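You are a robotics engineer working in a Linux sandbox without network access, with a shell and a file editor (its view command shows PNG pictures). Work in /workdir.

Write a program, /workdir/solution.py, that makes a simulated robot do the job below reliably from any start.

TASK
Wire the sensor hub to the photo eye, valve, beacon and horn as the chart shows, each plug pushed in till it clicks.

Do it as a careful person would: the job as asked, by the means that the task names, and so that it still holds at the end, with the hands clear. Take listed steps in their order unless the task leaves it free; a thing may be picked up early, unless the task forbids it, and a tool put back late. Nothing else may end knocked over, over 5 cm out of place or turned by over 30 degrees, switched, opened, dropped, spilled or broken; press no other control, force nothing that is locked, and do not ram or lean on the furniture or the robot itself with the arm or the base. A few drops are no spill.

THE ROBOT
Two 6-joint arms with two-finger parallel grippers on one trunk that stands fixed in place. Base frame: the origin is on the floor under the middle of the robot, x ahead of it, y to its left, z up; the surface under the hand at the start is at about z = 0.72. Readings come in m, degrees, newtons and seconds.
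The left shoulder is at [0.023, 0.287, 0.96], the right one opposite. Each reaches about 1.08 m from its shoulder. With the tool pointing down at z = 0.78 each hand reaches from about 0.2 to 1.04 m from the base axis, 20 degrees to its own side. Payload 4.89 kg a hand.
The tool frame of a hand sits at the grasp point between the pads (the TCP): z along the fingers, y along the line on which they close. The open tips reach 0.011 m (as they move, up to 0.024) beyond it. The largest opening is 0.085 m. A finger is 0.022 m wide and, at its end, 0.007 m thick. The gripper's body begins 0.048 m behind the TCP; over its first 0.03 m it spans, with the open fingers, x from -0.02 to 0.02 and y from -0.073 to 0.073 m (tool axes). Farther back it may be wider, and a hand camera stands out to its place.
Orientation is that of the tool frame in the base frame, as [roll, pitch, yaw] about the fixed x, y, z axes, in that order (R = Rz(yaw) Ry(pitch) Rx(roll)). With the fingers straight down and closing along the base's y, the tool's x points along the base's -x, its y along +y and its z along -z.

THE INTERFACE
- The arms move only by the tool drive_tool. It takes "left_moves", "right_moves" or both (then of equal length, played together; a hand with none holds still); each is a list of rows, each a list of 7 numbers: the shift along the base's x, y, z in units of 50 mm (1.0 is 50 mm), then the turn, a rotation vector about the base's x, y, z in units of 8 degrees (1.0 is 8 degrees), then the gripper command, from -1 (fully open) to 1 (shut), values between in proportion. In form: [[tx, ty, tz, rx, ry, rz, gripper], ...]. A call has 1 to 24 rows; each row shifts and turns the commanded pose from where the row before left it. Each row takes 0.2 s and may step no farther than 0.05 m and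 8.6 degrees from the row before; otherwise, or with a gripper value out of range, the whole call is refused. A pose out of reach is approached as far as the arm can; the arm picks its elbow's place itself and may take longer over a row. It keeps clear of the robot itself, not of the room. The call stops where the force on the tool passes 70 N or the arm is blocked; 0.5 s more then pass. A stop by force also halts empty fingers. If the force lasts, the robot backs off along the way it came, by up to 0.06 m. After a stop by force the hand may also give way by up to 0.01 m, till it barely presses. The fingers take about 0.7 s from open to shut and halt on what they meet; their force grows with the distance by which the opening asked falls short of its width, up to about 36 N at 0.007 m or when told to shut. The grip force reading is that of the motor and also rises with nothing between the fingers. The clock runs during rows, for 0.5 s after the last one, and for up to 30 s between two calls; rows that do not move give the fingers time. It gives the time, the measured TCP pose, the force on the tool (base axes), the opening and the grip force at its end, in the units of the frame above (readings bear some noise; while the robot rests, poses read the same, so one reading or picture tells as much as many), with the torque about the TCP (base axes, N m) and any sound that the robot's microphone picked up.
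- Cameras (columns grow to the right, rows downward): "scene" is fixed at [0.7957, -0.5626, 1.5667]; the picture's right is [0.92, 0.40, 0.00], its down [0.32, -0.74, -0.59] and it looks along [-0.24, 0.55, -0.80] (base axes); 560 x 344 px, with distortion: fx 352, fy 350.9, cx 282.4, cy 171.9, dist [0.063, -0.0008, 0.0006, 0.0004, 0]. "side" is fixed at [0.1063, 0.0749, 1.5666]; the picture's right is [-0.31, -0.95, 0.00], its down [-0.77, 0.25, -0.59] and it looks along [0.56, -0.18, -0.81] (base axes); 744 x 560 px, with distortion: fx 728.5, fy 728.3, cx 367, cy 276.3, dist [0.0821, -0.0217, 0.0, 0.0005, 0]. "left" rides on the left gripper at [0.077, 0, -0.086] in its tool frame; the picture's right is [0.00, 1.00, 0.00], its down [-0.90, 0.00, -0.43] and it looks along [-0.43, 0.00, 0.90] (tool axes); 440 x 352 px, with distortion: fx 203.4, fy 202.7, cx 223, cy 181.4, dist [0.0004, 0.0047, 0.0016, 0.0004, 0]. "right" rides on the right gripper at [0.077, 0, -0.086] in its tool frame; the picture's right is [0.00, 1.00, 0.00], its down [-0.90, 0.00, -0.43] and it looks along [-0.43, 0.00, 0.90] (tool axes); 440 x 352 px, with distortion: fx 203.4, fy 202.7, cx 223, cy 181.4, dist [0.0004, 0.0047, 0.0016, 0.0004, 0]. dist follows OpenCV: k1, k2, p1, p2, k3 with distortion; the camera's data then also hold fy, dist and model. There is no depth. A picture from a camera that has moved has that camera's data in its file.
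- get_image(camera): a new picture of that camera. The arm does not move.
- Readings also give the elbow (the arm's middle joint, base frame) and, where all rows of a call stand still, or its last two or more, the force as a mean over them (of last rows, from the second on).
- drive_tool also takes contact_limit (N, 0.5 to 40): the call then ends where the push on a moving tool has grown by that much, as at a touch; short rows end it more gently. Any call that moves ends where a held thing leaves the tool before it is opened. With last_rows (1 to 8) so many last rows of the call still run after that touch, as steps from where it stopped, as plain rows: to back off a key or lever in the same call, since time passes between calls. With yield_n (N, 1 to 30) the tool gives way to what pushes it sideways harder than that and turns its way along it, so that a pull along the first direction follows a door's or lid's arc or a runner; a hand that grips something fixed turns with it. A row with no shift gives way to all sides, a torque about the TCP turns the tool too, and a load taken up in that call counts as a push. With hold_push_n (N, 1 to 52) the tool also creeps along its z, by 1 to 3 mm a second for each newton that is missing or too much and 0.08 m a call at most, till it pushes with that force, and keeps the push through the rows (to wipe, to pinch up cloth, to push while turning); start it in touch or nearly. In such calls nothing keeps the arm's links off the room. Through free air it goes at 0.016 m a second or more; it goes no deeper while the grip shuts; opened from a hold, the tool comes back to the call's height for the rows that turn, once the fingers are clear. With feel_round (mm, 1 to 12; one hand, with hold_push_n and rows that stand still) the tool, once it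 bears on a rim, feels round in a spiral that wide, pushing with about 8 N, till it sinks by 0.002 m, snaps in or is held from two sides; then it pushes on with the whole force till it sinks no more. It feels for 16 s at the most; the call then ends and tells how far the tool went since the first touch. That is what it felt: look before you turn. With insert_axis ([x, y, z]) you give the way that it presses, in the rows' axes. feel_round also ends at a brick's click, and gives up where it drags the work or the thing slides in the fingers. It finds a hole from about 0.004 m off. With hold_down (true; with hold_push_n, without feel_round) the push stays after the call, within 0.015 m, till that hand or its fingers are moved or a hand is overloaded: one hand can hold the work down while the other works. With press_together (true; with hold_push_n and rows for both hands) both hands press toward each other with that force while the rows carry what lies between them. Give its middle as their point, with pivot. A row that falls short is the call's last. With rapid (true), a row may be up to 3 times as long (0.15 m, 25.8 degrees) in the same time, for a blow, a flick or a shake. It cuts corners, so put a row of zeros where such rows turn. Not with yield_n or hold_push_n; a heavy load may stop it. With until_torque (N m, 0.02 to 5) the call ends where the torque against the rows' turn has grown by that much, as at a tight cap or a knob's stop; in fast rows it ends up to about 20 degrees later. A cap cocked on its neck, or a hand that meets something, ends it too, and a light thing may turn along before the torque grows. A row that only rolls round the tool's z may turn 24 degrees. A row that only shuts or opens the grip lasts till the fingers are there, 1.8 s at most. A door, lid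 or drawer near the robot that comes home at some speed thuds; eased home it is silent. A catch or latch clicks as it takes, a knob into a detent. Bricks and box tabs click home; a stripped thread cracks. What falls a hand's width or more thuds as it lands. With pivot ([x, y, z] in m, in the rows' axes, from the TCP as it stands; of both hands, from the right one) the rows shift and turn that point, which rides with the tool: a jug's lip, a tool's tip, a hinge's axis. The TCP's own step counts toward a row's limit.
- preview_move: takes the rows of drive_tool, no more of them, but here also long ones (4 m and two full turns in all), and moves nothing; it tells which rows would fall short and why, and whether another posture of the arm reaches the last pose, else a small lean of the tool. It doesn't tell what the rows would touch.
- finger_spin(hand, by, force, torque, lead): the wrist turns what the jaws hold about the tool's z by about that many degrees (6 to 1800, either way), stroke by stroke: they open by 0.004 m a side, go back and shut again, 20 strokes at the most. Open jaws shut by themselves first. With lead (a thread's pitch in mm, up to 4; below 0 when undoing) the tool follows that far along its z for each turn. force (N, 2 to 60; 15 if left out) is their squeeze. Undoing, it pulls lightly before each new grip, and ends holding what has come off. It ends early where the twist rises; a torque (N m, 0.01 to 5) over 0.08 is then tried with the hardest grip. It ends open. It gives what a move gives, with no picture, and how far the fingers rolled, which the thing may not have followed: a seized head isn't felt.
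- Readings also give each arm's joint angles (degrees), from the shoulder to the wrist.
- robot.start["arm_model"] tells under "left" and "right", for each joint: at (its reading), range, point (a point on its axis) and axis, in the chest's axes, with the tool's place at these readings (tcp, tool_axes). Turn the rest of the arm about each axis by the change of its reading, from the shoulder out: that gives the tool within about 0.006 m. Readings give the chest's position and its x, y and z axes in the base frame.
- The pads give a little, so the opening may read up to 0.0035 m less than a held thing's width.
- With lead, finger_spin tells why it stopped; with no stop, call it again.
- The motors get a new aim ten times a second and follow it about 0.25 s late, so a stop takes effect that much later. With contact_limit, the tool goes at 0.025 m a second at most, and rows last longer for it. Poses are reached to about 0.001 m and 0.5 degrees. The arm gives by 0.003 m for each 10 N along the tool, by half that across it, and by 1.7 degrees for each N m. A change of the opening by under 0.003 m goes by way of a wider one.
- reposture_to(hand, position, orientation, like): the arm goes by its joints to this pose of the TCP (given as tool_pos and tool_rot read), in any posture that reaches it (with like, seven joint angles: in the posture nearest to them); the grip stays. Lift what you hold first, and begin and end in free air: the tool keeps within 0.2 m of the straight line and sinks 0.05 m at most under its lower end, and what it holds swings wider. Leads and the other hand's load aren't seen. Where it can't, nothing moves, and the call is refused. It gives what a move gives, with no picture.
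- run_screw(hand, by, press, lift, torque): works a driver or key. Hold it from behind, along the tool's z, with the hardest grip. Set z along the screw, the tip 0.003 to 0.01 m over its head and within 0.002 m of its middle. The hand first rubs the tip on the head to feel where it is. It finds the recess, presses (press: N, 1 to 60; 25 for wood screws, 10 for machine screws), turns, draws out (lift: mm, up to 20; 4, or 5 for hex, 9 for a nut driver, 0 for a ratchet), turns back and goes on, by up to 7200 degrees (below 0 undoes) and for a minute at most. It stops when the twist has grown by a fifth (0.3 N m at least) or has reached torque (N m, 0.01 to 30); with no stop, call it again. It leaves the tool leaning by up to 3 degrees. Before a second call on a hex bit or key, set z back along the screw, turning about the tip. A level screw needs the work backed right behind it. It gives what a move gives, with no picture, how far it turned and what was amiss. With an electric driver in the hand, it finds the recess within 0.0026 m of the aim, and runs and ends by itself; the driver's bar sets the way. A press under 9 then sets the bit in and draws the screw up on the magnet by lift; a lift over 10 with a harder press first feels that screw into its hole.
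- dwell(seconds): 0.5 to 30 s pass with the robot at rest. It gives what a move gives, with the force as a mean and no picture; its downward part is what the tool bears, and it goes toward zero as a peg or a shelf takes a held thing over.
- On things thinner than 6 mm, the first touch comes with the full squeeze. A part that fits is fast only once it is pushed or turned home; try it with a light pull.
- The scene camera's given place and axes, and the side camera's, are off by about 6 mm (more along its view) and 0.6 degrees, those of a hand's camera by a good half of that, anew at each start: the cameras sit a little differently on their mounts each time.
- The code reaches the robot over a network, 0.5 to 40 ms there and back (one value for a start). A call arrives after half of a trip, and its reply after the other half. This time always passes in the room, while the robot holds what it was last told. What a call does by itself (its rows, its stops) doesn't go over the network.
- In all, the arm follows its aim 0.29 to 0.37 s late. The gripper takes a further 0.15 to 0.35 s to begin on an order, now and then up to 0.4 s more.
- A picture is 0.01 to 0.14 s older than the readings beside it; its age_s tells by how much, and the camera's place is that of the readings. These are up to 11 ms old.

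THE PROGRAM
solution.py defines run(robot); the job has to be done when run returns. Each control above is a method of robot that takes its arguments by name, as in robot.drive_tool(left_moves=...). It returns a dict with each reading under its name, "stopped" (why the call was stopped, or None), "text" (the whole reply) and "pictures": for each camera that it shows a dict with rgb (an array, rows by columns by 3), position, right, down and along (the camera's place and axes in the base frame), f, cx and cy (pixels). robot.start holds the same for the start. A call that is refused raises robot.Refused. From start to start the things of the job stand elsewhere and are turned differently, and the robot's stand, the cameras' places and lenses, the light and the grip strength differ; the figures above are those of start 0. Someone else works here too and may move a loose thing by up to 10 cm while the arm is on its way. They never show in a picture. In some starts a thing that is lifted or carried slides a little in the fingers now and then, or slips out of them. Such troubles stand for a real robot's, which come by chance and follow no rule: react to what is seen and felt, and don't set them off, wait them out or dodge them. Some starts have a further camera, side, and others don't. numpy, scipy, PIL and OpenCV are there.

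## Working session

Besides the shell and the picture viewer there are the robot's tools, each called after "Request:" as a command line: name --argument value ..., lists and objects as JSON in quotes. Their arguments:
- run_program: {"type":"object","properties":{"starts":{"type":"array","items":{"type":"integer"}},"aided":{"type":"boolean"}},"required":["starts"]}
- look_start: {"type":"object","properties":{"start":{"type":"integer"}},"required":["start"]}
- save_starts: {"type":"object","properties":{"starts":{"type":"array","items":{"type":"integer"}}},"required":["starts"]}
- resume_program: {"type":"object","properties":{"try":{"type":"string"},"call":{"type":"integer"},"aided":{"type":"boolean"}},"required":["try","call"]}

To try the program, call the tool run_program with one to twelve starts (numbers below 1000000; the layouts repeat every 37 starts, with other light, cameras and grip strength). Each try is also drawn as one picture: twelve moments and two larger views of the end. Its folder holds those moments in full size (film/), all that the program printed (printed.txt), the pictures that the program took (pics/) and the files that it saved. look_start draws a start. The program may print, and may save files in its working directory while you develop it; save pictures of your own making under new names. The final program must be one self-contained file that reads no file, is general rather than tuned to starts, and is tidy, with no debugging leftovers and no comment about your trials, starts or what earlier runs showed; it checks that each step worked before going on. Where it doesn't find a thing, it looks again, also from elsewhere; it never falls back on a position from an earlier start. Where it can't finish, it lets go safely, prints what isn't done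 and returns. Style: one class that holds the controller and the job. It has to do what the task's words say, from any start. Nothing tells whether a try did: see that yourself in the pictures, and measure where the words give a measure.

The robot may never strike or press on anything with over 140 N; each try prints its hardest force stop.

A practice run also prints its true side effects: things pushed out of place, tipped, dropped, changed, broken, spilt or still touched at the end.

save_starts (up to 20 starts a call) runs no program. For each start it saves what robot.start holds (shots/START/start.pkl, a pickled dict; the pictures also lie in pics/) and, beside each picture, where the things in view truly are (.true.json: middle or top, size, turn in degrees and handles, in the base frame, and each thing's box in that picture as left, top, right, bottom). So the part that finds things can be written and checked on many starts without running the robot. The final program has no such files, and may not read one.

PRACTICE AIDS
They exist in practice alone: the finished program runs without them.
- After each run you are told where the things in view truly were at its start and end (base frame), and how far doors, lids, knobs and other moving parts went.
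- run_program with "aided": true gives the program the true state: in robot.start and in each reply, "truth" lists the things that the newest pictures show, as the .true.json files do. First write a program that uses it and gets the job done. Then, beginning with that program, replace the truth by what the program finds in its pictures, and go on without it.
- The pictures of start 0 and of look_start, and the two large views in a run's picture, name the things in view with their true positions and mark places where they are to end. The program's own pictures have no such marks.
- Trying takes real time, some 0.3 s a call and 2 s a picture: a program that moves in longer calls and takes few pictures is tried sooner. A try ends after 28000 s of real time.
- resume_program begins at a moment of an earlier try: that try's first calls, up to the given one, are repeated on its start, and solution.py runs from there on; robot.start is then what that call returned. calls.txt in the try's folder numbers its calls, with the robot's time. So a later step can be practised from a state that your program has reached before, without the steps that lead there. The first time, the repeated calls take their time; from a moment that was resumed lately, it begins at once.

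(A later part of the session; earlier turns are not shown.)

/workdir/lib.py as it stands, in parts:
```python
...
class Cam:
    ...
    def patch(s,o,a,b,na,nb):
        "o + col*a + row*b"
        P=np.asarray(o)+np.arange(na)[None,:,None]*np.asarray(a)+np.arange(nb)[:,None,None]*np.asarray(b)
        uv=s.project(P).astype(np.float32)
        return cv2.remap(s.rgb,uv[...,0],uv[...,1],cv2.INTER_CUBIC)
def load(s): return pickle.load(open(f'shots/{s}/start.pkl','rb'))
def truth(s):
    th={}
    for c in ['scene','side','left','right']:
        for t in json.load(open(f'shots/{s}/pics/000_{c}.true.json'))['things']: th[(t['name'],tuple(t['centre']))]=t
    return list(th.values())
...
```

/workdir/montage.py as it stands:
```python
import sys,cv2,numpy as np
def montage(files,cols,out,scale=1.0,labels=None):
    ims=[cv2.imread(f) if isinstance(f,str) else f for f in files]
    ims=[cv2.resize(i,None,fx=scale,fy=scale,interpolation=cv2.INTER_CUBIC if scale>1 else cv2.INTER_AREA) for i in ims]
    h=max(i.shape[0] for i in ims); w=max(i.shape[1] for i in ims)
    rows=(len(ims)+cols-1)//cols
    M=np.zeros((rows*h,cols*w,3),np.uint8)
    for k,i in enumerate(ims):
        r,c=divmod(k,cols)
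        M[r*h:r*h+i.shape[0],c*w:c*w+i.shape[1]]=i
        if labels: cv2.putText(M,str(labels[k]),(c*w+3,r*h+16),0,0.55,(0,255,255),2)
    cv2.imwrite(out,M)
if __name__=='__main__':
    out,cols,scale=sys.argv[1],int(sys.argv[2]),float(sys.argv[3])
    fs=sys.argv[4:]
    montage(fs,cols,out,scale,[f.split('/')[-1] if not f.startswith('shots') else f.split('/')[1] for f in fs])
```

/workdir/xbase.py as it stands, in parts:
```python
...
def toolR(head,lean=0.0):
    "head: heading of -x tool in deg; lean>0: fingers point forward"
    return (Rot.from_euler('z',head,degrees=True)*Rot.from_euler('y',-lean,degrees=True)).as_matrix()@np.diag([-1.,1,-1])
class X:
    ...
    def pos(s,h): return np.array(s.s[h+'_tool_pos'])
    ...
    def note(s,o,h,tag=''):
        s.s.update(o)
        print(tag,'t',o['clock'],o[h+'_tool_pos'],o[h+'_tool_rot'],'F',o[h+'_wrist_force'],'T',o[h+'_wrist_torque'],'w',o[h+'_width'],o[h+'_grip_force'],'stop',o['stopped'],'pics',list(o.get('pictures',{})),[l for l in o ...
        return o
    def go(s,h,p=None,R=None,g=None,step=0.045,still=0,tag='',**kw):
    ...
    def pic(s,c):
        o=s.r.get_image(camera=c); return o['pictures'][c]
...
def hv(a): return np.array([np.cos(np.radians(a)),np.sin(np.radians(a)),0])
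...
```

```bash
cd /workdir; grep -v err runs/004_start0/printed.txt | cut -c1-130 | head -30; python3 montage.py v/m2.png 4 1 runs/004_start0/pics/0*right.png; cat runs/004_start0/calls.txt | tail -22 | tr '\n' ';'
```

```text
 t 2.3 [0.3507, 0.4509, 1.1003] [-179.8, 0.2, -180.0] F [0.6, 0.3, -0.4] T [0.0, -0.01, 0.04] w 0.0853 0.0 stop None pics [] ["lef
 t 4.9 [0.6997, -0.2984, 0.7953] [179.9, -0.1, 127.9] F [0.3, 1.1, 0.3] T [-0.03, 0.01, -0.01] w 0.0296 0.0 stop None pics [] ["ri
 t 5.8 [0.6993, -0.3009, 0.76] [179.9, -0.1, 128.0] F [-0.1, 0.0, -0.5] T [-0.03, 0.0, 0.03] w 0.0296 0.1 stop None pics [] ["righ
fine t 6.8 [0.6996, -0.3024, 0.761] [180.0, 0.4, 128.0] F [-0.7, 0.2, 0.0] T [0.0, 0.01, -0.01] w 0.0296 0.0 stop None pics [] ["r
fine t 7.9 [0.6997, -0.3007, 0.7602] [-179.6, -0.2, 128.0] F [-0.4, -0.5, -0.1] T [-0.02, 0.02, -0.05] w 0.0296 0.2 stop None pics
 t 8.8 [0.6995, -0.3013, 0.7459] [179.9, -0.1, 128.0] F [0.1, -0.4, 0.4] T [-0.05, 0.03, -0.02] w 0.0296 0.1 stop None pics [] ["r
fine t 9.8 [0.6997, -0.301, 0.7446] [179.9, -0.1, 128.0] F [-0.6, -0.1, 0.3] T [0.02, -0.01, 0.02] w 0.0296 0.0 stop None pics [] 
fine t 10.8 [0.6992, -0.3, 0.7456] [179.9, -0.1, 128.0] F [0.1, -0.1, -0.6] T [0.01, 0.01, 0.01] w 0.0296 0.0 stop None pics [] ["
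fine t 11.9 [0.6996, -0.301, 0.7457] [-180.0, 0.4, 128.0] F [0.3, 0.4, 0.1] T [0.0, 0.02, 0.0] w 0.0296 0.1 stop None pics [] ["ri
 t 13.1 [0.6996, -0.301, 0.7457] [-180.0, 0.4, 128.0] F [-0.3, 0.1, -0.7] T [-0.01, 0.0, 0.02] w 0.0144 36.2 stop None pics [] ["r
 t 14.4 [0.7, -0.2996, 0.7759] [-180.0, 0.4, 128.0] F [-0.1, 1.0, -0.4] T [0.0, -0.03, -0.03] w 0.0144 35.4 stop None pics [] ["ri
 t 15.7 [0.6986, -0.3025, 0.8154] [-180.0, 0.4, 128.0] F [0.3, 0.4, 0.2] T [0.0, 0.02, -0.02] w 0.0144 35.5 stop None pics [] ["ri
 t 19.2 [0.7194, -0.0782, 0.8091] [-179.9, -0.3, -135.1] F [0.7, 0.2, 0.4] T [0.0, 0.0, 0.0] w 0.0144 35.6 stop None pics [] ["rig
 t 20.5 [0.7314, -0.0675, 0.7685] [-179.7, 0.2, -134.6] F [0.8, 0.3, -0.4] T [-0.02, 0.02, 0.0] w 0.0144 35.7 stop None pics [] ["
fine t 21.6 [0.7282, -0.0679, 0.7683] [179.6, -0.1, -135.1] F [-0.1, 0.5, 0.3] T [-0.01, 0.0, -0.01] w 0.0144 36.2 stop None pics 
fine t 22.6 [0.7294, -0.0672, 0.7684] [-179.7, 0.2, -135.1] F [0.3, -0.6, -0.4] T [0.02, 0.01, 0.01] w 0.0144 35.9 stop None pics 
fine t 23.7 [0.7293, -0.0676, 0.7692] [179.6, -0.1, -135.1] F [0.2, 0.2, 0.0] T [0.0, -0.01, 0.0] w 0.0144 35.8 stop None pics [] 
 t 24.9 [0.7362, -0.0607, 0.768] [-179.7, 0.1, -135.1] F [0.1, 0.3, -0.9] T [-0.01, -0.01, -0.01] w 0.0144 36.1 stop None pics [] 
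fine t 26.0 [0.7373, -0.0606, 0.7689] [179.6, -0.2, -134.6] F [-0.3, -0.8, -1.0] T [-0.04, 0.05, 0.06] w 0.0144 36.1 stop None pic
fine t 27.0 [0.7357, -0.06, 0.7679] [-179.7, 0.1, -135.1] F [0.1, 0.2, -0.7] T [0.03, -0.03, -0.05] w 0.0144 36.2 stop None pics [
fine t 28.1 [0.737, -0.0605, 0.7677] [-179.7, 0.1, -135.1] F [0.1, 0.5, 0.0] T [0.02, 0.0, -0.06] w 0.0144 36.0 stop None pics [] 
push0 t 29.3 [0.7374, -0.059, 0.7676] [-179.7, 0.1, -135.1] F [0.7, -1.1, 0.3] T [0.02, 0.03, 0.0] w 0.0144 35.7 stop None pics []
push1 t 30.6 [0.7394, -0.0585, 0.7679] [-179.7, 0.1, -135.1] F [0.2, -0.5, -0.4] T [-0.01, -0.01, 0.02] w 0.0144 35.2 stop None pi
push2 t 31.9 [0.74, -0.0571, 0.7676] [-179.7, 0.1, -135.1] F [0.7, 0.8, 0.2] T [0.02, 0.01, 0.03] w 0.0144 36.2 stop None pics [] 
push3 t 33.1 [0.7413, -0.0565, 0.7678] [-179.7, 0.1, -135.1] F [-0.2, 0.2, -0.6] T [0.0, -0.01, 0.0] w 0.0144 35.8 stop None pics 
push4 t 34.4 [0.7415, -0.0548, 0.7685] [-179.8, 0.1, -135.0] F [-2.9, -0.2, 0.3] T [0.03, 0.04, 0.08] w 0.0144 36.0 stop None pics
push5 t 35.6 [0.7422, -0.054, 0.7683] [-179.7, 0.0, -135.1] F [-2.9, -2.2, 1.2] T [0.0, 0.02, 0.01] w 0.0144 35.8 stop None pics [
push6 t 36.9 [0.7425, -0.0538, 0.7684] [-179.8, -0.1, -135.0] F [-6.3, -2.0, 1.3] T [-0.01, 0.08, 0.07] w 0.0144 35.7 stop None pi
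push7 t 38.1 [0.7434, -0.0527, 0.7684] [-179.8, -0.2, -135.1] F [-6.0, -3.1, 1.6] T [0.01, 0.09, 0.06] w 0.0144 36.4 stop None pic
push8 t 39.4 [0.7442, -0.052, 0.7685] [-179.9, -0.3, -134.9] F [-9.2, -4.6, 2.4] T [-0.05, 0.12, 0.09] w 0.0144 35.6 stop None pic
27 26.0 s drive_tool;28 27.0 s drive_tool;29 28.1 s drive_tool;30 28.1 s get_image;31 29.3 s drive_tool;32 29.4 s get_image;33 30.6 s drive_tool;34 31.9 s drive_tool;35 33.1 s drive_tool;36 33.1 s get_image;37 34.4 s drive_tool;38 35.6 s drive_tool;39 36.9 s drive_tool;40 36.9 s get_image;41 38.1 s drive_tool;42 39.4 s drive_tool;43 40.6 s drive_tool;44 40.6 s get_image;45 41.9 s drive_tool;46 43.1 s drive_tool;47 43.2 s get_image;48 43.2 s get_image;
```

View /workdir/v/m2.png

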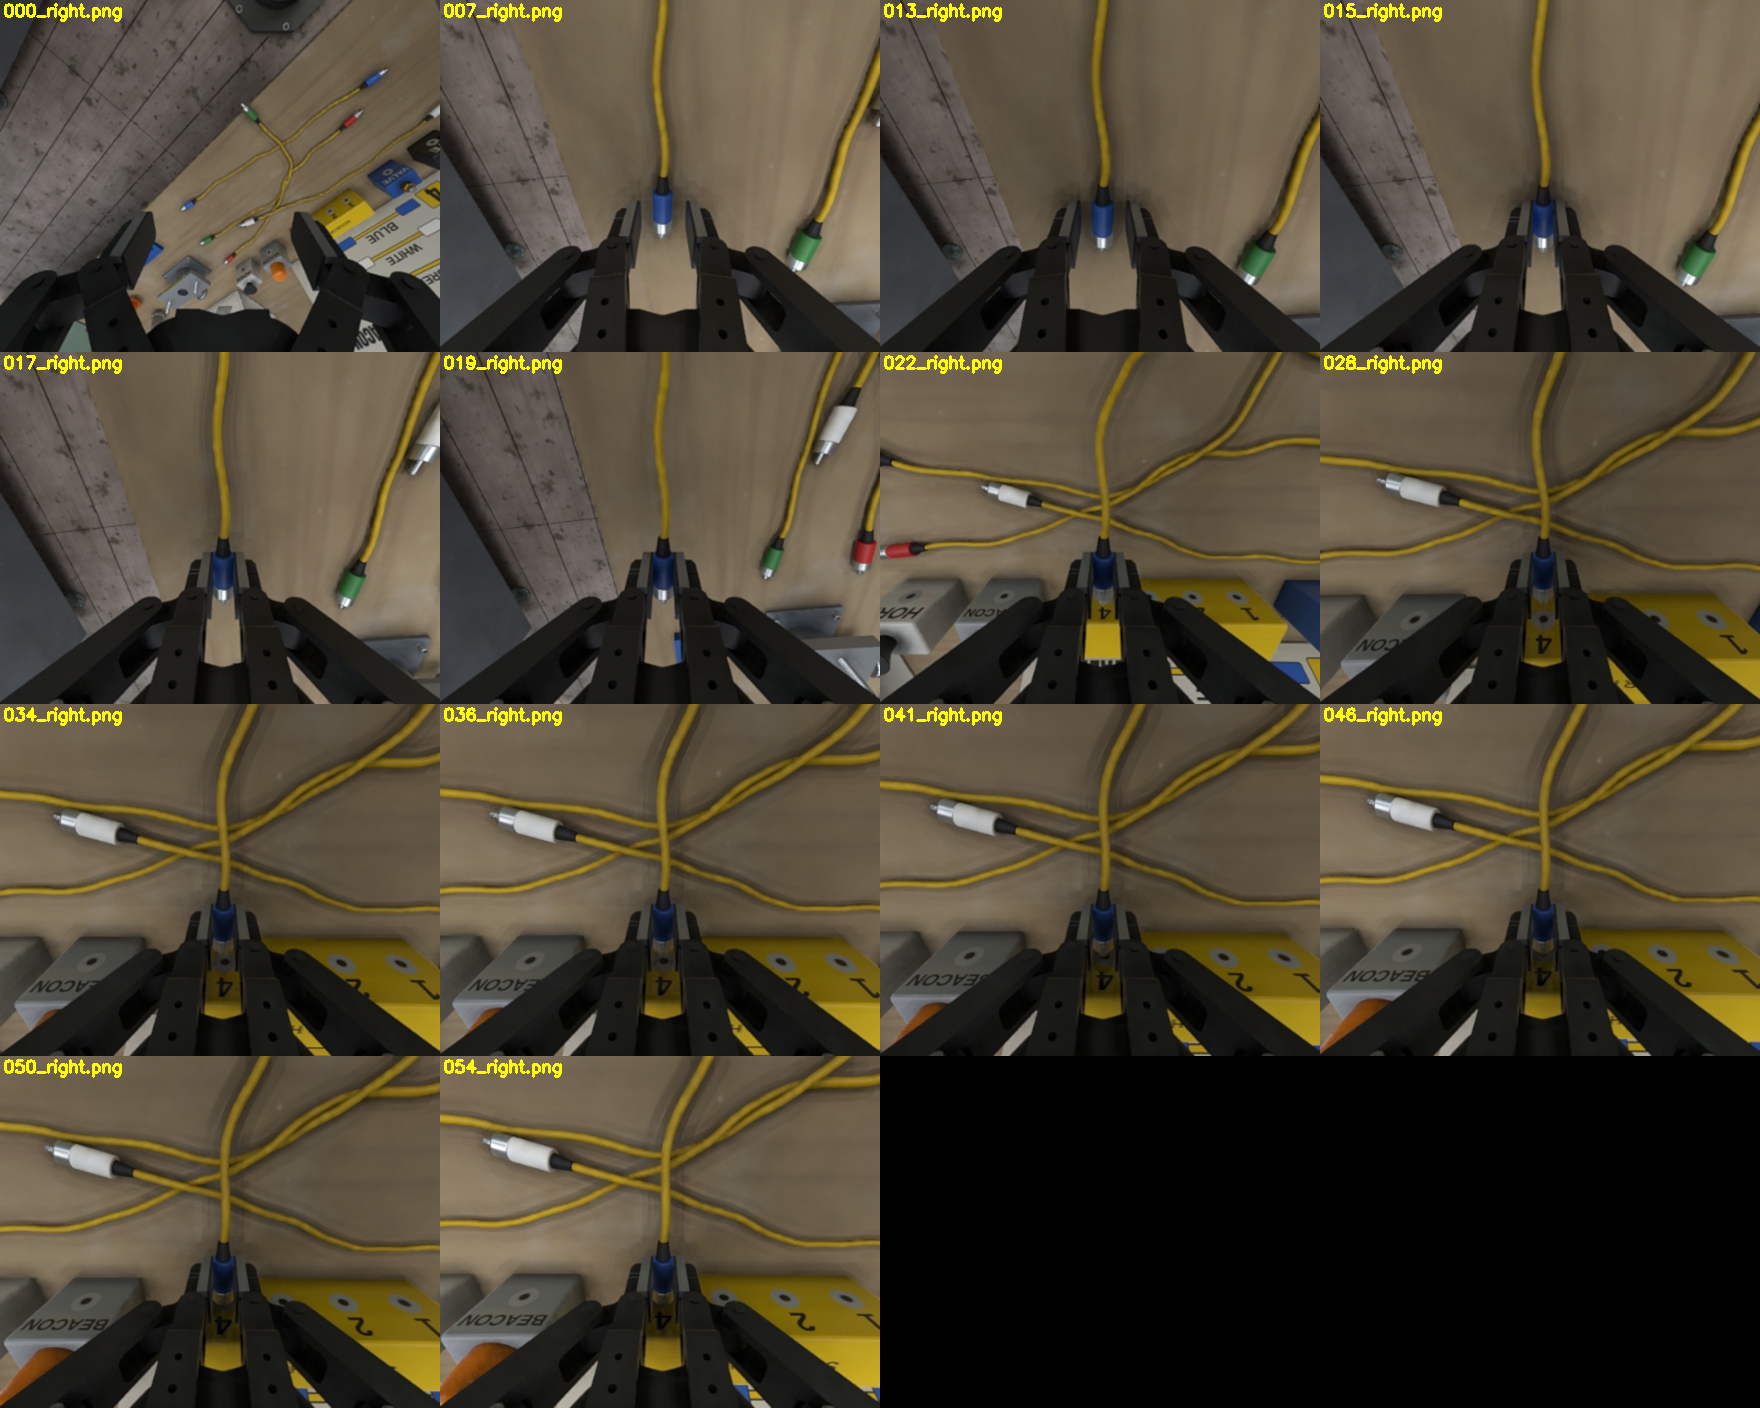

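View /workdir/runs/004_start0/film.png

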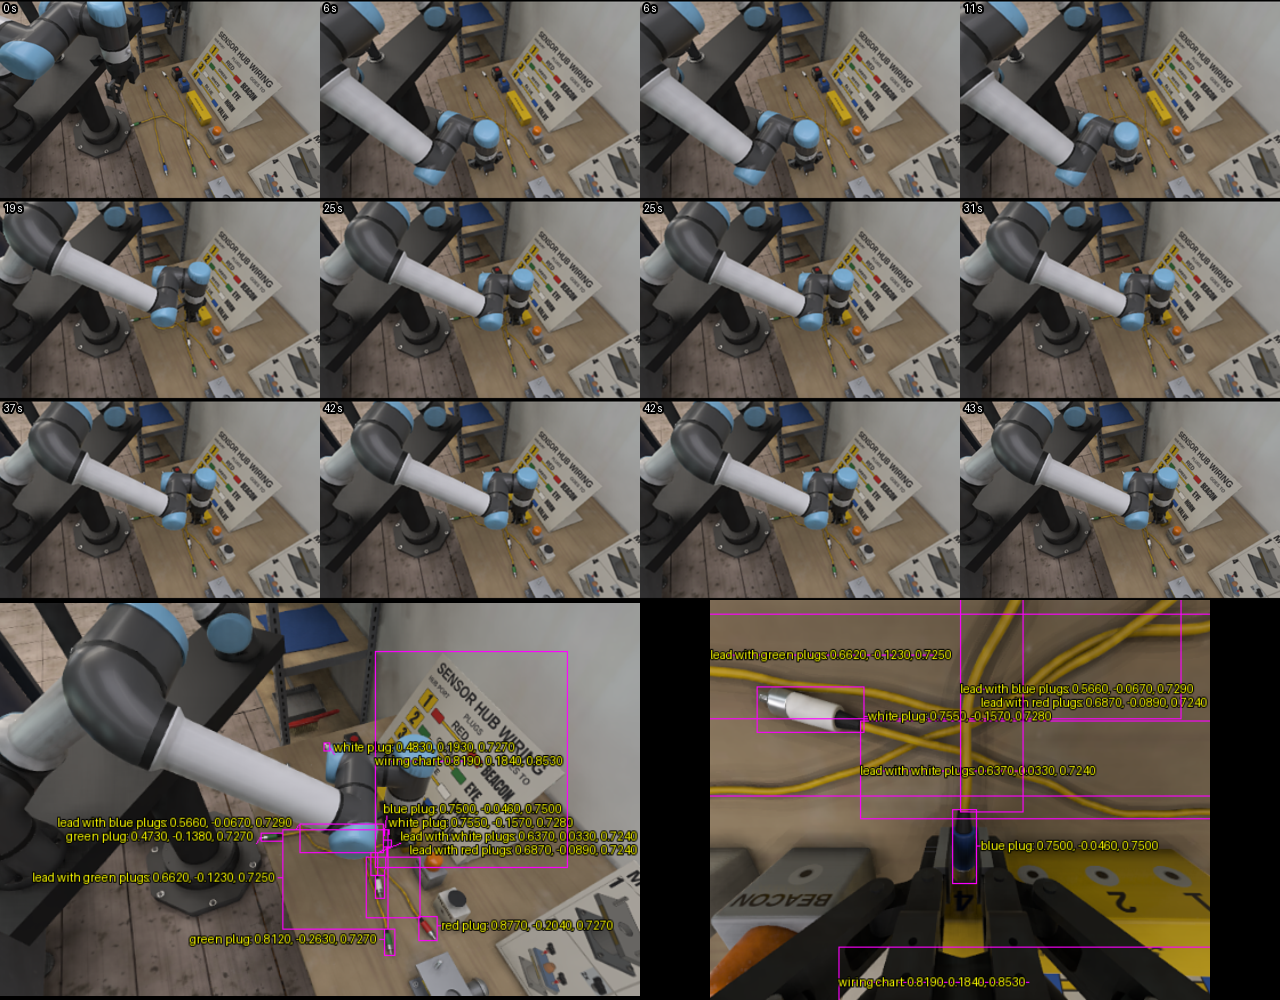

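```bash
cd /workdir; sed -i "s/\[l for l in o\['text'\].split('\\\\n') if not l.startswith(('left_','right_','clock','chest'))\]/[l for l in o['text'].split('\\\\n') if not l.startswith(('left','right','clock','chest'))]/; s/'pics',list(o.get('pictures',{})),//" xbase.py; grep -n "startswith" xbase.py; cat xbase.py > solution.py; cat >> solution.py <<'E'
def run(robot):
    x=X(robot); h='right'; x.g[h]=1.
    hd=45.
    S=np.array([.7613,-.0358,.7685]); n=hv(hd); u=hv(hd-90)
    def rel(): 
        d=x.pos(h)-S; F=np.array(x.s['right_wrist_force']); return np.array([d@n,d@u,d[2]])*1000, np.array([F@n,F@u,F[2]])
    for du,dz in [(-4,0),(-3,0),(-2,0),(-1,0),(0,0),(1,0),(2,0),(3,0),(4,0),(0,-4),(0,-3),(0,-2),(0,2),(0,3),(0,4)]:
        off=u*du/1000+Z*dz/1000
        x.go(h,S-0.045*n+off,toolR(hd))
        x.go(h,S-0.036*n+off)
        a=rel()[0]
        x.go(h,x.pos(h)+0.0105*n,step=.001,contact_limit=8)
        print('RES',du,dz,a,*rel())
    x.go(h,S-0.045*n,toolR(hd)); x.pic(h)
    x.go(h,S-0.036*n+.003*u+.002*Z)
    o=x.r.drive_tool(right_moves=[[0,0,0,0,0,0,1.]]*4,hold_push_n=20,feel_round=6,insert_axis=[float(v) for v in n]); x.note(o,h,'RES feel'); print('RES',*rel())
    x.pic(h)
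    for i in range(14):
        x.go(h,x.pos(h)-0.0015*n,still=2,tag=f'pull{i}'); print('RES pull',*rel(),x.s['text'].count('heard'))
E
```

```text
14:        print(tag,'t',o['clock'],o[h+'_tool_pos'],o[h+'_tool_rot'],'F',o[h+'_wrist_force'],'T',o[h+'_wrist_torque'],'w',o[h+'_width'],o[h+'_grip_force'],'stop',o['stopped'],[l for l in o['text'].split('\n') if not l.startswith(('left','right','clock','chest'))])
```

Request:
resume_program --try "004_start0" --call 29

```text
start 0: the program ran to its end; ended at 122 s after 64 calls; force stops 0; side effects: sh blue lead a is still touched; picture: runs/005_start0/film.png
truly, at the start (base frame, m): lead with red plugs middle [0.688, -0.087, 0.724]; red plug middle [0.503, 0.033, 0.727], turned -133.0 degrees; red plug middle [0.877, -0.202, 0.727], turned -130.0 degrees; lead with green plugs middle [0.662, -0.129, 0.725]; green plug middle [0.812, -0.264, 0.727], turned -149.0 degrees; green plug middle [0.49, -0.167, 0.727], turned -49.0 degrees; lead with white plugs middle [0.637, 0.034, 0.724]; white plug middle [0.483, 0.194, 0.727], turned 53.0 degrees; white plug middle [0.753, -0.157, 0.728], turned 13.0 degrees; lead with blue plugs middle [0.567, -0.125, 0.723]; blue plug middle [0.702, -0.304, 0.727], turned 55.0 degrees; blue plug middle [0.429, 0.053, 0.727], turned 25.0 degrees; wiring chart middle [0.819, 0.184, 0.853], turned -44.0 degrees
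truly, at the end (base frame, m): lead with red plugs middle [0.687, -0.09, 0.724]; red plug middle [0.502, 0.032, 0.727], turned -133.0 degrees; red plug middle [0.879, -0.203, 0.727], turned -125.0 degrees; lead with green plugs middle [0.661, -0.125, 0.725]; green plug middle [0.812, -0.263, 0.727], turned -153.0 degrees; green plug middle [0.47, -0.139, 0.727], turned -59.0 degrees; lead with white plugs middle [0.637, 0.033, 0.724]; white plug middle [0.482, 0.193, 0.727], turned 50.0 degrees; white plug middle [0.753, -0.157, 0.728], turned -63.0 degrees; lead with blue plugs middle [0.556, -0.061, 0.73]; blue plug middle [0.735, -0.062, 0.751], turned -17.0 degrees; blue plug middle [0.408, 0.089, 0.727], turned -150.0 degrees; wiring chart middle [0.819, 0.184, 0.853], turned -44.0 degrees; clamp plate middle [0.877, -0.453, 0.726], turned -45.0 degrees
 [0.7453, -0.0511, 0.7696] [179.4, -2.3, -135.0] F [6.7, 4.7, -2.6] T [0.04, -0.12, -0.06] w 0.0141 36.0 stop None []
   err [-0.3393 -0.5393  0.2   ]
RES pull [-22.1324  -0.495    1.1   ] [ 8.061   1.4142 -2.6   ] 0
pull4 t 111.2 [0.7432, -0.0531, 0.7699] [179.4, -2.6, -135.0] F [3.2, 1.2, -1.2] T [-0.01, -0.08, -0.05] w 0.0141 35.8 stop None []
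   err [-1.0393 -0.9393  0.3   ]
RES pull [-25.0316  -0.5657   1.4   ] [ 3.1113  1.4142 -1.2   ] 0
pull5 t 112.5 [0.742, -0.0544, 0.7695] [179.3, -2.6, -134.9] F [-0.3, 0.7, 2.5] T [0.06, -0.07, 0.01] w 0.0141 36.4 stop None ['heard: pop']
   err [-0.1393 -0.2393 -0.4   ]
RES pull [-26.7993  -0.495    1.    ] [ 0.2828 -0.7071  2.5   ] 1
pull6 t 113.7 [0.7414, -0.0565, 0.7693] [179.3, -2.8, -134.9] F [-0.2, -0.5, -0.5] T [0.01, 0.0, -0.02] w 0.0141 35.8 stop None []
   err [ 0.4607 -1.0393 -0.2   ]
RES pull [-28.7085   0.5657   0.8   ] [-0.495   0.2121 -0.5   ] 0
pull7 t 114.9 [0.7393, -0.0569, 0.7693] [179.3, -2.8, -134.9] F [0.4, -0.2, 0.4] T [0.04, 0.01, 0.02] w 0.0141 36.1 stop None []
   err [-1.0393  0.6607  0.    ]
RES pull [-30.4763  -0.6364   0.8   ] [0.1414 0.4243 0.4   ] 0
pull8 t 116.2 [0.7389, -0.0585, 0.7691] [179.3, -2.8, -134.9] F [1.1, -0.4, 0.3] T [0.03, 0.03, -0.02] w 0.0141 36.1 stop None []
   err [ 0.6607 -0.5393 -0.2   ]
RES pull [-31.8905   0.2121   0.6   ] [0.495  1.0607 0.3   ] 0
pull9 t 117.4 [0.738, -0.0597, 0.7691] [179.3, -2.8, -134.9] F [0.3, 0.0, -0.8] T [0.04, 0.0, 0.02] w 0.0141 35.3 stop None []
   err [ 0.1607 -0.1393  0.    ]
RES pull [-33.3754   0.4243   0.6   ] [ 0.2121  0.2121 -0.8   ] 0
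pull10 t 118.6 [0.736, -0.0609, 0.7698] [179.3, -2.8, -134.9] F [-0.4, 0.4, -0.6] T [-0.02, -0.03, 0.0] w 0.0141 35.9 stop None []
   err [-0.9393 -0.1393  0.7   ]
RES pull [-35.6382  -0.1414   1.3   ] [-0.     -0.5657 -0.6   ] 0
pull11 t 119.9 [0.735, -0.061, 0.7698] [179.3, -2.8, -134.9] F [1.3, 0.5, 0.3] T [0.02, 0.0, -0.01] w 0.0141 36.1 stop None []
   err [0.0607 0.9607 0.    ]
RES pull [-36.416   -0.7778   1.3   ] [1.2728 0.5657 0.3   ] 0
pull12 t 121.1 [0.7337, -0.0628, 0.7697] [179.3, -2.8, -134.9] F [-0.2, 0.0, -0.6] T [0.01, 0.02, -0.03] w 0.0141 35.4 stop None []
   err [-0.2393 -0.7393 -0.1   ]
RES pull [-38.608   -0.4243   1.2   ] [-0.1414 -0.1414 -0.6   ] 0
pull13 t 122.3 [0.7329, -0.0643, 0.7696] [179.3, -2.8, -134.9] F [0.5, 0.3, 0.4] T [0.01, 0.0, 0.04] w 0.0141 35.6 stop None []
   err [ 0.2607 -0.4393 -0.1   ]
RES pull [-40.2344   0.0707   1.1   ] [0.5657 0.1414 0.4   ] 0
```

```bash
cd /workdir; grep -E "RES|heard" $(ls -d runs/* | tail -1)/printed.txt | cut -c1-700
```

```text
RES -4 0 [-36.7696  -4.2426  -0.1   ] [-28.7085  -4.8083   0.2   ] [-0.1414 -0.8485 -0.8   ]
RES -3 0 [-35.921   -3.9598  -0.6   ] [-26.5872  -1.1314  -0.4   ] [-6.0104  3.6062  2.4   ]
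RES -2 0 [-34.9311  -2.5456  -0.6   ] [-26.0215  -1.1314  -0.1   ] [-0.7071  2.687   0.9   ]
RES -1 0 [-35.6382  -0.2828  -0.7   ] [-29.2035  -0.2121  -0.6   ] [ 0.0707 -0.6364  1.5   ]
RES 0 0 [-35.921    0.5657  -0.1   ] [-26.2337  -0.6364  -0.1   ] [-5.5861 -2.4749  1.9   ]
RES 1 0 [-37.4059   0.7778  -0.2   ] [-27.2943  -0.5657   0.1   ] [-3.5355 -1.4142  0.1   ]
RES 2 0 [-35.9917   2.6163  -0.4   ] [-28.6378   1.7678   0.1   ] [-0.9192 -1.4849 -0.4   ]
RES 3 0 [-36.0624   2.8284  -0.6   ] [-28.9207   3.3234  -0.3   ] [-1.6263  0.495  -0.3   ]
RES 4 0 [-36.416    3.7477  -0.8   ] [-29.1328   3.8184  -1.3   ] [-0.9192 -0.6364 -1.3   ]
RES 0 -4 [-35.2846  -0.9192  -4.3   ] [-28.85    -0.8485  -3.6   ] [-1.6971 -0.4243  0.    ]
RES 0 -3 [-36.2039  -0.2828  -2.7   ] [-28.85    -0.4243  -3.7   ] [-1.9092 -0.495  -0.5   ]
RES 0 -2 [-36.6988  -1.2021  -2.6   ] [-26.6579  -0.7778  -1.4   ] [ 0.1414 -0.2828  2.4   ]
RES 0 2 [-36.2746   0.495    2.8   ] [-26.5165  -0.3536  -0.1   ] [-3.7477 -2.4749 -1.6   ]
RES 0 3 [-35.426  -0.495   2.7  ] [-28.85    -0.2828   3.8   ] [-0.495   0.2121 -0.2   ]
RES 0 4 [-36.6988  -0.0707   3.7   ] [-28.85     0.2828   3.2   ] [-2.0506 -1.7678 -0.4   ]
RES feel t 105.0 [0.7478, -0.0489, 0.7694] [179.3, -2.7, -134.9] F [-1.6, -1.2, -0.2] T [0.02, -0.07, -0.02] w 0.0141 35.6 stop stopped in row 4 (right hand): it sank and bears again, or is held from two sides; the commanded pose is now the measured one ['the right tool went since the first touch: [0.0048, 0.0091, -0.001]', 'heard: snap', 'stopped in row 4 (right hand): it sank and bears again, or is held from two sides; the commanded pose is now the measured one']
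RES [-18.809   -0.2828   0.9   ] [-1.9799 -0.2828 -0.2   ]
RES pull [-18.8798  -0.3536   0.9   ] [ 1.5556  1.8385 -0.4   ] 0
RES pull [-18.9505  -0.2828   0.8   ] [ 6.5761 -0.2121 -2.    ] 0
RES pull [-20.0111  -0.6364   0.9   ] [ 9.1217  0.495  -2.9   ] 0
RES pull [-22.1324  -0.495    1.1   ] [ 8.061   1.4142 -2.6   ] 0
RES pull [-25.0316  -0.5657   1.4   ] [ 3.1113  1.4142 -1.2   ] 0
pull5 t 112.5 [0.742, -0.0544, 0.7695] [179.3, -2.6, -134.9] F [-0.3, 0.7, 2.5] T [0.06, -0.07, 0.01] w 0.0141 36.4 stop None ['heard: pop']
RES pull [-26.7993  -0.495    1.    ] [ 0.2828 -0.7071  2.5   ] 1
RES pull [-28.7085   0.5657   0.8   ] [-0.495   0.2121 -0.5   ] 0
RES pull [-30.4763  -0.6364   0.8   ] [0.1414 0.4243 0.4   ] 0
RES pull [-31.8905   0.2121   0.6   ] [0.495  1.0607 0.3   ] 0
RES pull [-33.3754   0.4243   0.6   ] [ 0.2121  0.2121 -0.8   ] 0
RES pull [-35.6382  -0.1414   1.3   ] [-0.     -0.5657 -0.6   ] 0
RES pull [-36.416   -0.7778   1.3   ] [1.2728 0.5657 0.3   ] 0
RES pull [-38.608   -0.4243   1.2   ] [-0.1414 -0.1414 -0.6   ] 0
RES pull [-40.2344   0.0707   1.1   ] [0.5657 0.1414 0.4   ] 0
```

```bash
cd /workdir; cat > row.py <<'E'
from lib import *
import time
TOP=0.778
def chroma(rgb):
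    f=np.log(rgb.astype(np.float32)+6)
    return f
def cues(rgb):
    f=rgb.astype(np.float32)+4
    g=np.median(f.reshape(-1,3),0); f=f*(g.mean()/g*np.array([1.10,1.0,.90]))
    r,gr,b=np.log(f).transpose(2,0,1)
    s=lambda x,a,c:np.clip((x-a)/(c-a),0,1)
    yellow=s(gr-b,.55,.9)*s(r-gr,.55,.4)*s(r-gr,-.1,0)
    blue=s(b-r,.15,.5)
    orange=s(r-gr,.4,.6)*s(gr-b,.4,.8)
    return np.dstack([yellow,blue,orange]).astype(np.float32)
def find_row(cam):
    c=copy.copy(cam); c.rgb=cues(cam.rgb)
    r=.005; o=np.array([0.1,-.9,TOP]); M=np.clip(c.patch(o,[r,0,0],[0,r,0],240,340),0,1)
    Mb=cv2.blur(M,(3,3))
    ys,xs=np.nonzero(cv2.blur(M[...,0],(5,5))>.6)
    if not len(xs): return 0,None,None
    hub=np.array([(a,b) for a in np.linspace(-.075,.075,7) for b in (.008,.022,.036)])
    out=np.array([(a,b) for a in (-.1,.1) for b in (.01,.034)]+[(a,b) for a in np.linspace(-.06,.06,4) for b in (.056,)])
    val=np.array([(-.16+a,.022+b) for a in (-.018,.018) for b in (-.013,.013)])
    bea=np.array([(.16+a,.022+b) for a,b in [(0,0),(.008,0),(-.008,0),(0,.008),(0,-.008)]])
    best=(0,None,None)
    for yaw in np.radians(np.arange(-180,180,2.)):
        R=np.array([[np.cos(yaw),np.sin(yaw)],[-np.sin(yaw),np.cos(yaw)]])
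        def m(pts,ch):
            q=np.round((pts-[0,.022])@R/r).astype(int)
            return Mb[np.clip(ys[:,None]+q[:,1],0,339),np.clip(xs[:,None]+q[:,0],0,239),ch].mean(1)
        sc=m(hub,0)*2-.5*m(out,0)+m(val,1)+m(bea,2)
        i=sc.argmax()
        if sc[i]>best[0]: best=(sc[i],o[:2]+np.array([xs[i],ys[i]])*r-np.array([0,.022])@R,np.degrees(yaw))
    return best
if __name__=='__main__':
    res={}
    for s in range(37):
        d=load(s); t=time.time()
        r={k:find_row(Cam(p)) for k,p in d['pictures'].items()}
        print(s,' | '.join(f"{k} {v[0]:.2f} {np.round(v[1],3) if v[1] is not None else ''} {v[2] if v[2] is None else round(v[2])}" for k,v in r.items()),round(time.time()-t,1))
        res[s]=r
    pickle.dump(res,open('rows.pkl','wb'))
E
python3 row.py
```

```text
0 scene 3.49 [ 0.72  -0.001] -44 | right 3.02 [0.715 0.004] -44 | left 2.48 [0.72  0.009] -44 | side 3.72 [0.72  0.004] -44 0.9
1 scene 3.65 [0.82  0.124] -44 | right 1.23 [0.79  0.129] -44 | left 3.60 [0.83  0.114] -44 | side 3.70 [0.81  0.129] -44 0.5
2 scene 3.69 [0.775 0.084] -44 | right 2.44 [0.78  0.079] -42 | left 2.32 [0.785 0.084] -44 | side 3.57 [0.795 0.079] -44 0.9
3 scene 3.29 [0.645 0.173] 0 | right 2.54 [0.672 0.129] 18 | left 3.19 [0.663 0.168] -6 | side 3.42 [0.651 0.173] 2 0.5
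4 scene 3.82 [0.765 0.039] -44 | right 2.50 [0.747 0.027] -36 | left 2.65 [0.75  0.044] -44 | side 3.47 [0.75  0.039] -44 0.9
5 scene 3.25 [0.81  0.079] -44 | right 1.95 [0.811 0.095] 134 | left 3.27 [0.795 0.074] -44 | side 3.60 [0.79  0.084] -44 1.0
6 scene 3.70 [0.8   0.069] -44 | right 2.05 [0.794 0.066] -30 | left 2.26 [0.77  0.099] -44 | side 3.64 [0.785 0.089] -44 1.1
7 scene 3.58 [0.79  0.094] -44 | right 1.39 [0.746 0.1  ] 46 | left 1.46 [0.777 0.112] -36 | side 3.76 [0.805 0.079] -44 0.8
8 scene 3.29 [0.705 0.019] -44 | right 2.80 [0.722 0.002] -36 | left 2.74 [0.709 0.01 ] -46 | side 3.82 [0.725 0.014] -44 1.1
9 scene 3.62 [0.671 0.173] 2 | right 2.73 [0.664 0.153] 10 | left 2.68 [0.648 0.178] -6 | side 3.63 [0.651 0.158] 2 1.1
10 scene 3.74 [0.79  0.064] -44 | right 1.85 [0.767 0.02 ] -22 | left 3.46 [0.795 0.074] -44 | side 3.56 [0.78  0.094] -44 0.7
11 scene 3.53 [0.805 0.074] -44 | right 2.60 [0.788 0.061] -32 | left 2.43 [0.79  0.079] -42 | side 3.81 [0.795 0.074] -44 0.8
12 scene 3.56 [0.76  0.119] -44 | right 3.01 [0.755 0.119] -44 | left 2.59 [0.75  0.109] -44 | side 3.66 [0.745 0.129] -42 0.7
13 scene 3.68 [ 0.72  -0.001] -44 | right 1.96 [ 0.715 -0.001] -42 | left 2.99 [0.719 0.005] -46 | side 3.60 [0.715 0.009] -44 1.1
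14 scene 3.64 [0.825 0.114] -42 | right 1.80 [0.845 0.131] 136 | left 3.42 [0.834 0.105] -46 | side 3.75 [0.83  0.109] -44 0.9
15 scene 3.72 [0.725 0.074] -44 | right 1.97 [0.704 0.019] -16 | left 1.43 [0.69  0.114] -42 | side 3.33 [0.725 0.074] -44 0.8
16 scene 3.73 [0.795 0.079] -44 | right 3.16 [0.795 0.079] -42 | left 1.57 [0.777 0.112] -36 | side 3.43 [0.785 0.074] -44 0.6
17 scene 3.44 [0.73  0.004] -44 | right 2.19 [ 0.708 -0.014] -32 | left 3.49 [0.72  0.004] -44 | side 3.62 [0.715 0.014] -44 0.6
18 scene 3.63 [0.8   0.074] -44 | right 2.87 [0.8   0.089] -42 | left 2.77 [0.789 0.075] -46 | side 3.64 [0.78  0.079] -44 0.8
19 scene 3.74 [0.76  0.034] -44 | right 2.01 [ 0.742 -0.   ] -22 | left 1.70 [0.74  0.059] -44 | side 3.74 [0.745 0.039] -44 0.9
20 scene 3.55 [ 0.728 -0.416] -88 | right 2.70 [ 0.713 -0.411] -88 | left 2.48 [ 0.703 -0.412] -84 | side 3.45 [ 0.723 -0.396] -88 0.8
21 scene 3.48 [0.784 0.1  ] -46 | right 1.98 [0.795 0.084] -44 | left 3.40 [0.789 0.07 ] -46 | side 3.56 [0.79  0.079] -44 0.7
22 scene 3.64 [0.795 0.074] -44 | right 2.36 [0.791 0.083] -38 | left 1.05 [0.921 0.312] -170 | side 3.40 [0.785 0.089] -44 0.7
23 scene 3.54 [0.642 0.158] 4 | right 3.47 [0.657 0.148] 6 | left 2.80 [0.653 0.183] -6 | side 3.60 [0.646 0.163] 2 1.1
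24 scene 3.67 [0.745 0.054] -42 | right 3.05 [0.755 0.049] -42 | left 2.74 [0.749 0.04 ] -46 | side 3.55 [0.745 0.024] -44 1.1
25 scene 3.52 [0.75  0.034] -42 | right 2.66 [0.755 0.049] -42 | left 3.38 [0.759 0.035] -46 | side 3.73 [0.765 0.039] -44 1.2
26 scene 3.52 [0.65  0.163] 0 | right 3.06 [0.654 0.148] 10 | left 2.73 [0.65  0.173] 0 | side 3.45 [0.651 0.158] 2 0.6
27 scene 3.42 [0.785 0.064] -44 | right 2.39 [0.788 0.051] -32 | left 3.71 [0.795 0.074] -44 | side 3.56 [0.785 0.069] -44 0.9
28 scene 3.61 [0.79  0.089] -44 | right 2.75 [0.79  0.084] -44 | left 3.67 [0.79  0.074] -44 | side 3.78 [0.795 0.084] -44 1.1
29 scene 3.62 [0.715 0.019] -42 | right 3.58 [ 0.71  -0.001] -44 | left 2.02 [0.715 0.014] -44 | side 3.62 [0.715 0.014] -44 1.1
30 scene 3.79 [0.815 0.124] -44 | right 1.74 [0.805 0.132] -168 | left 1.71 [0.872 0.299] 18 | side 3.53 [0.825 0.109] -44 1.1
31 scene 3.64 [0.74  0.174] -44 | right 2.00 [0.748 0.161] -32 | left 2.66 [0.755 0.184] -44 | side 3.63 [0.745 0.199] -44 1.0
32 scene 3.45 [0.795 0.074] -44 | right 2.39 [0.778 0.056] -32 | left 3.16 [0.795 0.064] -44 | side 3.77 [0.785 0.079] -44 0.9
33 scene 3.69 [0.81  0.119] -44 | right 1.68 [0.816 0.078] -10 | left 3.58 [0.83  0.109] -44 | side 3.59 [0.825 0.119] -44 1.0
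34 scene 3.69 [0.75  0.044] -44 | right 1.95 [0.775 0.071] 136 | left 3.40 [0.755 0.044] -44 | side 3.55 [0.745 0.044] -44 1.0
35 scene 3.31 [0.73  0.079] -44 | right 1.36 [0.7   0.008] -12 | left 3.11 [0.72  0.079] -44 | side 3.89 [0.715 0.089] -42 1.0
36 scene 3.38 [0.775 0.074] -44 | right 2.18 [0.81  0.084] -44 | left 1.64 [0.817 0.302] 34 | side 3.78 [0.79  0.084] -44 0.9
```

```bash
cd /workdir; python3 - <<'E'
from lib import *
from montage import montage
res=pickle.load(open('rows.pkl','rb'))
ims=[];rows={}
for s in range(37):
    r=res[s]; O=(r['scene'][1]+r['side'][1])/2; yaw=round((r['scene'][2]+r['side'][2])/2/45)*45; rows[s]=(O,yaw)
    u=np.array([np.cos(np.radians(yaw)),np.sin(np.radians(yaw)),0]); n=np.array([-u[1],u[0],0]); O=np.r_[O,.725]
    d=load(s); c=Cam(d['pictures']['side'])
    ims.append(c.patch(O-.42*u+.10*n,u*.002,-n*.002,440,210)[...,::-1].copy())
    T=truth(s)
    P=[(t['name'][0],np.array(t['centre'])) for t in T if t['name'].endswith(' plug')]
    S=[O+a*u-.04*n for a in (-.25,.25)]
    RB=np.array([.06,-.42]); LB=np.array([.06,.42])
    ch=[t for t in T if 'chart' in t['name']]
    print(s,yaw,'sockR',[round(np.linalg.norm(p[:2]-RB),2) .item() for p in S],'sockL',[round(np.linalg.norm(p[:2]-LB),2).item() for p in S],'plugR max %.2f'%max(np.linalg.norm(p[:2]-RB) for _,p in P),'best arm max %.2f'%max(min(np.linalg.norm(p[:2]-RB),np.linalg.norm(p[:2]-LB)) for _,p in P),
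      'near',[(k,int((p-O)@u*1000),int((p-O)@n*1000)) for k,p in P if (p-O)@n>-.05], 'chart',[(int((np.array(t['centre'])-O)@u*1000),int((np.array(t['centre'])-O)@n*1000),t['yaw']-yaw) for t in ch])
pickle.dump(rows,open('rows2.pkl','wb'))
montage(ims,4,'v/m1.png',1,list(range(37)))
E
```

```text
0 -45 sockR [0.73, 0.84] sockL [0.53, 1.02] plugR max 0.85 best arm max 0.85 near [('r', 255, -32), ('w', -303, -31)] chart [(-58, 199, 1.0)]
1 -45 sockR [0.89, 0.97] sockL [0.57, 1.03] plugR max 1.00 best arm max 1.00 near [('w', 306, -29)] chart [(-66, 264, -7.0)]
2 -45 sockR [0.83, 0.92] sockL [0.55, 1.03] plugR max 0.95 best arm max 0.95 near [('r', -201, -15), ('r', 247, -5)] chart []
3 0 sockR [0.65, 1.0] sockL [0.44, 0.89] plugR max 1.02 best arm max 0.97 near [('w', -248, -37), ('w', 200, -26)] chart [(-62, 243, 13.0)]
4 -45 sockR [0.78, 0.88] sockL [0.54, 1.03] plugR max 0.91 best arm max 0.91 near [('r', -205, -29), ('r', 243, -5), ('w', 152, -41)] chart []
5 -45 sockR [0.84, 0.94] sockL [0.57, 1.04] plugR max 0.92 best arm max 0.92 near [] chart [(39, 180, -2.0)]
6 -45 sockR [0.84, 0.93] sockL [0.56, 1.04] plugR max 0.89 best arm max 0.89 near [] chart []
7 -45 sockR [0.84, 0.94] sockL [0.56, 1.04] plugR max 0.91 best arm max 0.91 near [('r', -168, -23), ('w', 173, -35)] chart []
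8 -45 sockR [0.74, 0.84] sockL [0.52, 1.01] plugR max 0.93 best arm max 0.93 near [('r', 352, 9), ('g', -42, -13), ('w', 226, -49)] chart [(61, 217, 21.0)]
9 0 sockR [0.65, 1.01] sockL [0.46, 0.9] plugR max 1.00 best arm max 0.92 near [('r', -184, -18), ('w', -281, -44), ('b', 117, -41)] chart [(-101, 240, -5.0)]
10 -45 sockR [0.83, 0.92] sockL [0.55, 1.03] plugR max 0.94 best arm max 0.94 near [('r', -137, -11), ('r', 310, -47), ('w', 172, -46)] chart [(-85, 210, 8.0)]
11 -45 sockR [0.84, 0.93] sockL [0.57, 1.05] plugR max 0.91 best arm max 0.91 near [('r', -167, -23)] chart []
12 -45 sockR [0.85, 0.91] sockL [0.51, 0.98] plugR max 0.92 best arm max 0.92 near [('w', 235, -16), ('b', -296, -22)] chart [(9, 201, -9.0)]
13 -45 sockR [0.73, 0.83] sockL [0.53, 1.02] plugR max 0.88 best arm max 0.88 near [('w', -144, -25), ('w', 304, -17)] chart [(16, 197, -9.0)]
14 -45 sockR [0.88, 0.97] sockL [0.58, 1.05] plugR max 0.93 best arm max 0.93 near [('r', -144, -14), ('w', 134, -37), ('b', -294, -19)] chart [(65, 251, -7.0)]
15 -45 sockR [0.79, 0.86] sockL [0.5, 0.98] plugR max 0.86 best arm max 0.86 near [('r', -148, -21), ('b', -229, -45)] chart [(30, 216, -10.0)]
16 -45 sockR [0.83, 0.93] sockL [0.56, 1.04] plugR max 0.97 best arm max 0.97 near [('r', 304, -12), ('w', -253, -43), ('b', -169, -16)] chart []
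17 -45 sockR [0.74, 0.84] sockL [0.53, 1.02] plugR max 0.89 best arm max 0.89 near [('w', -145, -10), ('w', 303, -19)] chart [(51, 287, -2.0)]
18 -45 sockR [0.83, 0.93] sockL [0.56, 1.04] plugR max 0.90 best arm max 0.90 near [('b', -225, -28)] chart [(-71, 233, 0.0)]
19 -45 sockR [0.78, 0.88] sockL [0.54, 1.03] plugR max 0.86 best arm max 0.86 near [('r', -148, -11), ('w', -245, -30), ('b', 141, -9)] chart [(-42, 256, 5.0)]
20 -90 sockR [0.68, 0.67] sockL [0.85, 1.24] plugR max 0.67 best arm max 0.67 near [('r', -228, -40), ('r', 221, -27), ('g', -137, -25)] chart []
21 -45 sockR [0.84, 0.93] sockL [0.55, 1.03] plugR max 0.95 best arm max 0.95 near [('r', 281, -29), ('w', -307, -25), ('w', 141, -29)] chart []
22 -45 sockR [0.84, 0.93] sockL [0.56, 1.03] plugR max 0.94 best arm max 0.94 near [('r', -149, -39), ('w', -197, -17), ('w', 252, -28)] chart []
23 0 sockR [0.64, 0.99] sockL [0.45, 0.89] plugR max 0.99 best arm max 0.93 near [('r', -241, -47), ('r', 207, -32)] chart [(-7, 276, -4.0)]
24 -45 sockR [0.77, 0.87] sockL [0.53, 1.02] plugR max 0.92 best arm max 0.92 near [('r', -164, -37), ('w', -150, -21), ('w', 285, -1)] chart []
25 -45 sockR [0.78, 0.88] sockL [0.55, 1.03] plugR max 0.91 best arm max 0.91 near [('r', 268, -14)] chart [(62, 219, 2.0)]
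26 0 sockR [0.64, 1.0] sockL [0.45, 0.89] plugR max 0.99 best arm max 0.96 near [('r', -153, -45), ('w', 222, -24)] chart [(-100, 207, 7.0)]
27 -45 sockR [0.82, 0.92] sockL [0.56, 1.04] plugR max 0.91 best arm max 0.91 near [('r', -221, -15), ('r', 226, -38), ('b', -304, -35)] chart [(-109, 227, 6.0)]
28 -45 sockR [0.84, 0.93] sockL [0.56, 1.03] plugR max 0.89 best arm max 0.89 near [('w', -281, -14), ('w', 167, -44)] chart []
29 -45 sockR [0.74, 0.84] sockL [0.52, 1.01] plugR max 0.80 best arm max 0.80 near [('r', -274, -36), ('w', -216, -24)] chart [(-25, 254, -2.0)]
30 -45 sockR [0.88, 0.97] sockL [0.58, 1.04] plugR max 0.96 best arm max 0.96 near [('r', -227, -46), ('r', 222, -36)] chart []
31 -45 sockR [0.89, 0.92] sockL [0.48, 0.94] plugR max 0.92 best arm max 0.90 near [('r', -146, -4), ('w', 207, -31), ('b', -228, -9)] chart [(-95, 200, 5.0)]
32 -45 sockR [0.83, 0.93] sockL [0.56, 1.04] plugR max 0.88 best arm max 0.88 near [] chart [(40, 197, 16.0)]
33 -45 sockR [0.88, 0.97] sockL [0.57, 1.04] plugR max 0.95 best arm max 0.95 near [] chart []
34 -45 sockR [0.78, 0.87] sockL [0.53, 1.02] plugR max 0.81 best arm max 0.81 near [] chart [(84, 184, -2.0)]
35 -45 sockR [0.8, 0.86] sockL [0.49, 0.97] plugR max 0.87 best arm max 0.87 near [('r', -235, -19), ('r', 213, -43), ('b', 204, -13)] chart [(-90, 247, -17.0)]
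36 -45 sockR [0.83, 0.92] sockL [0.55, 1.03] plugR max 0.90 best arm max 0.90 near [('w', -284, -10), ('b', -144, -16)] chart []
```

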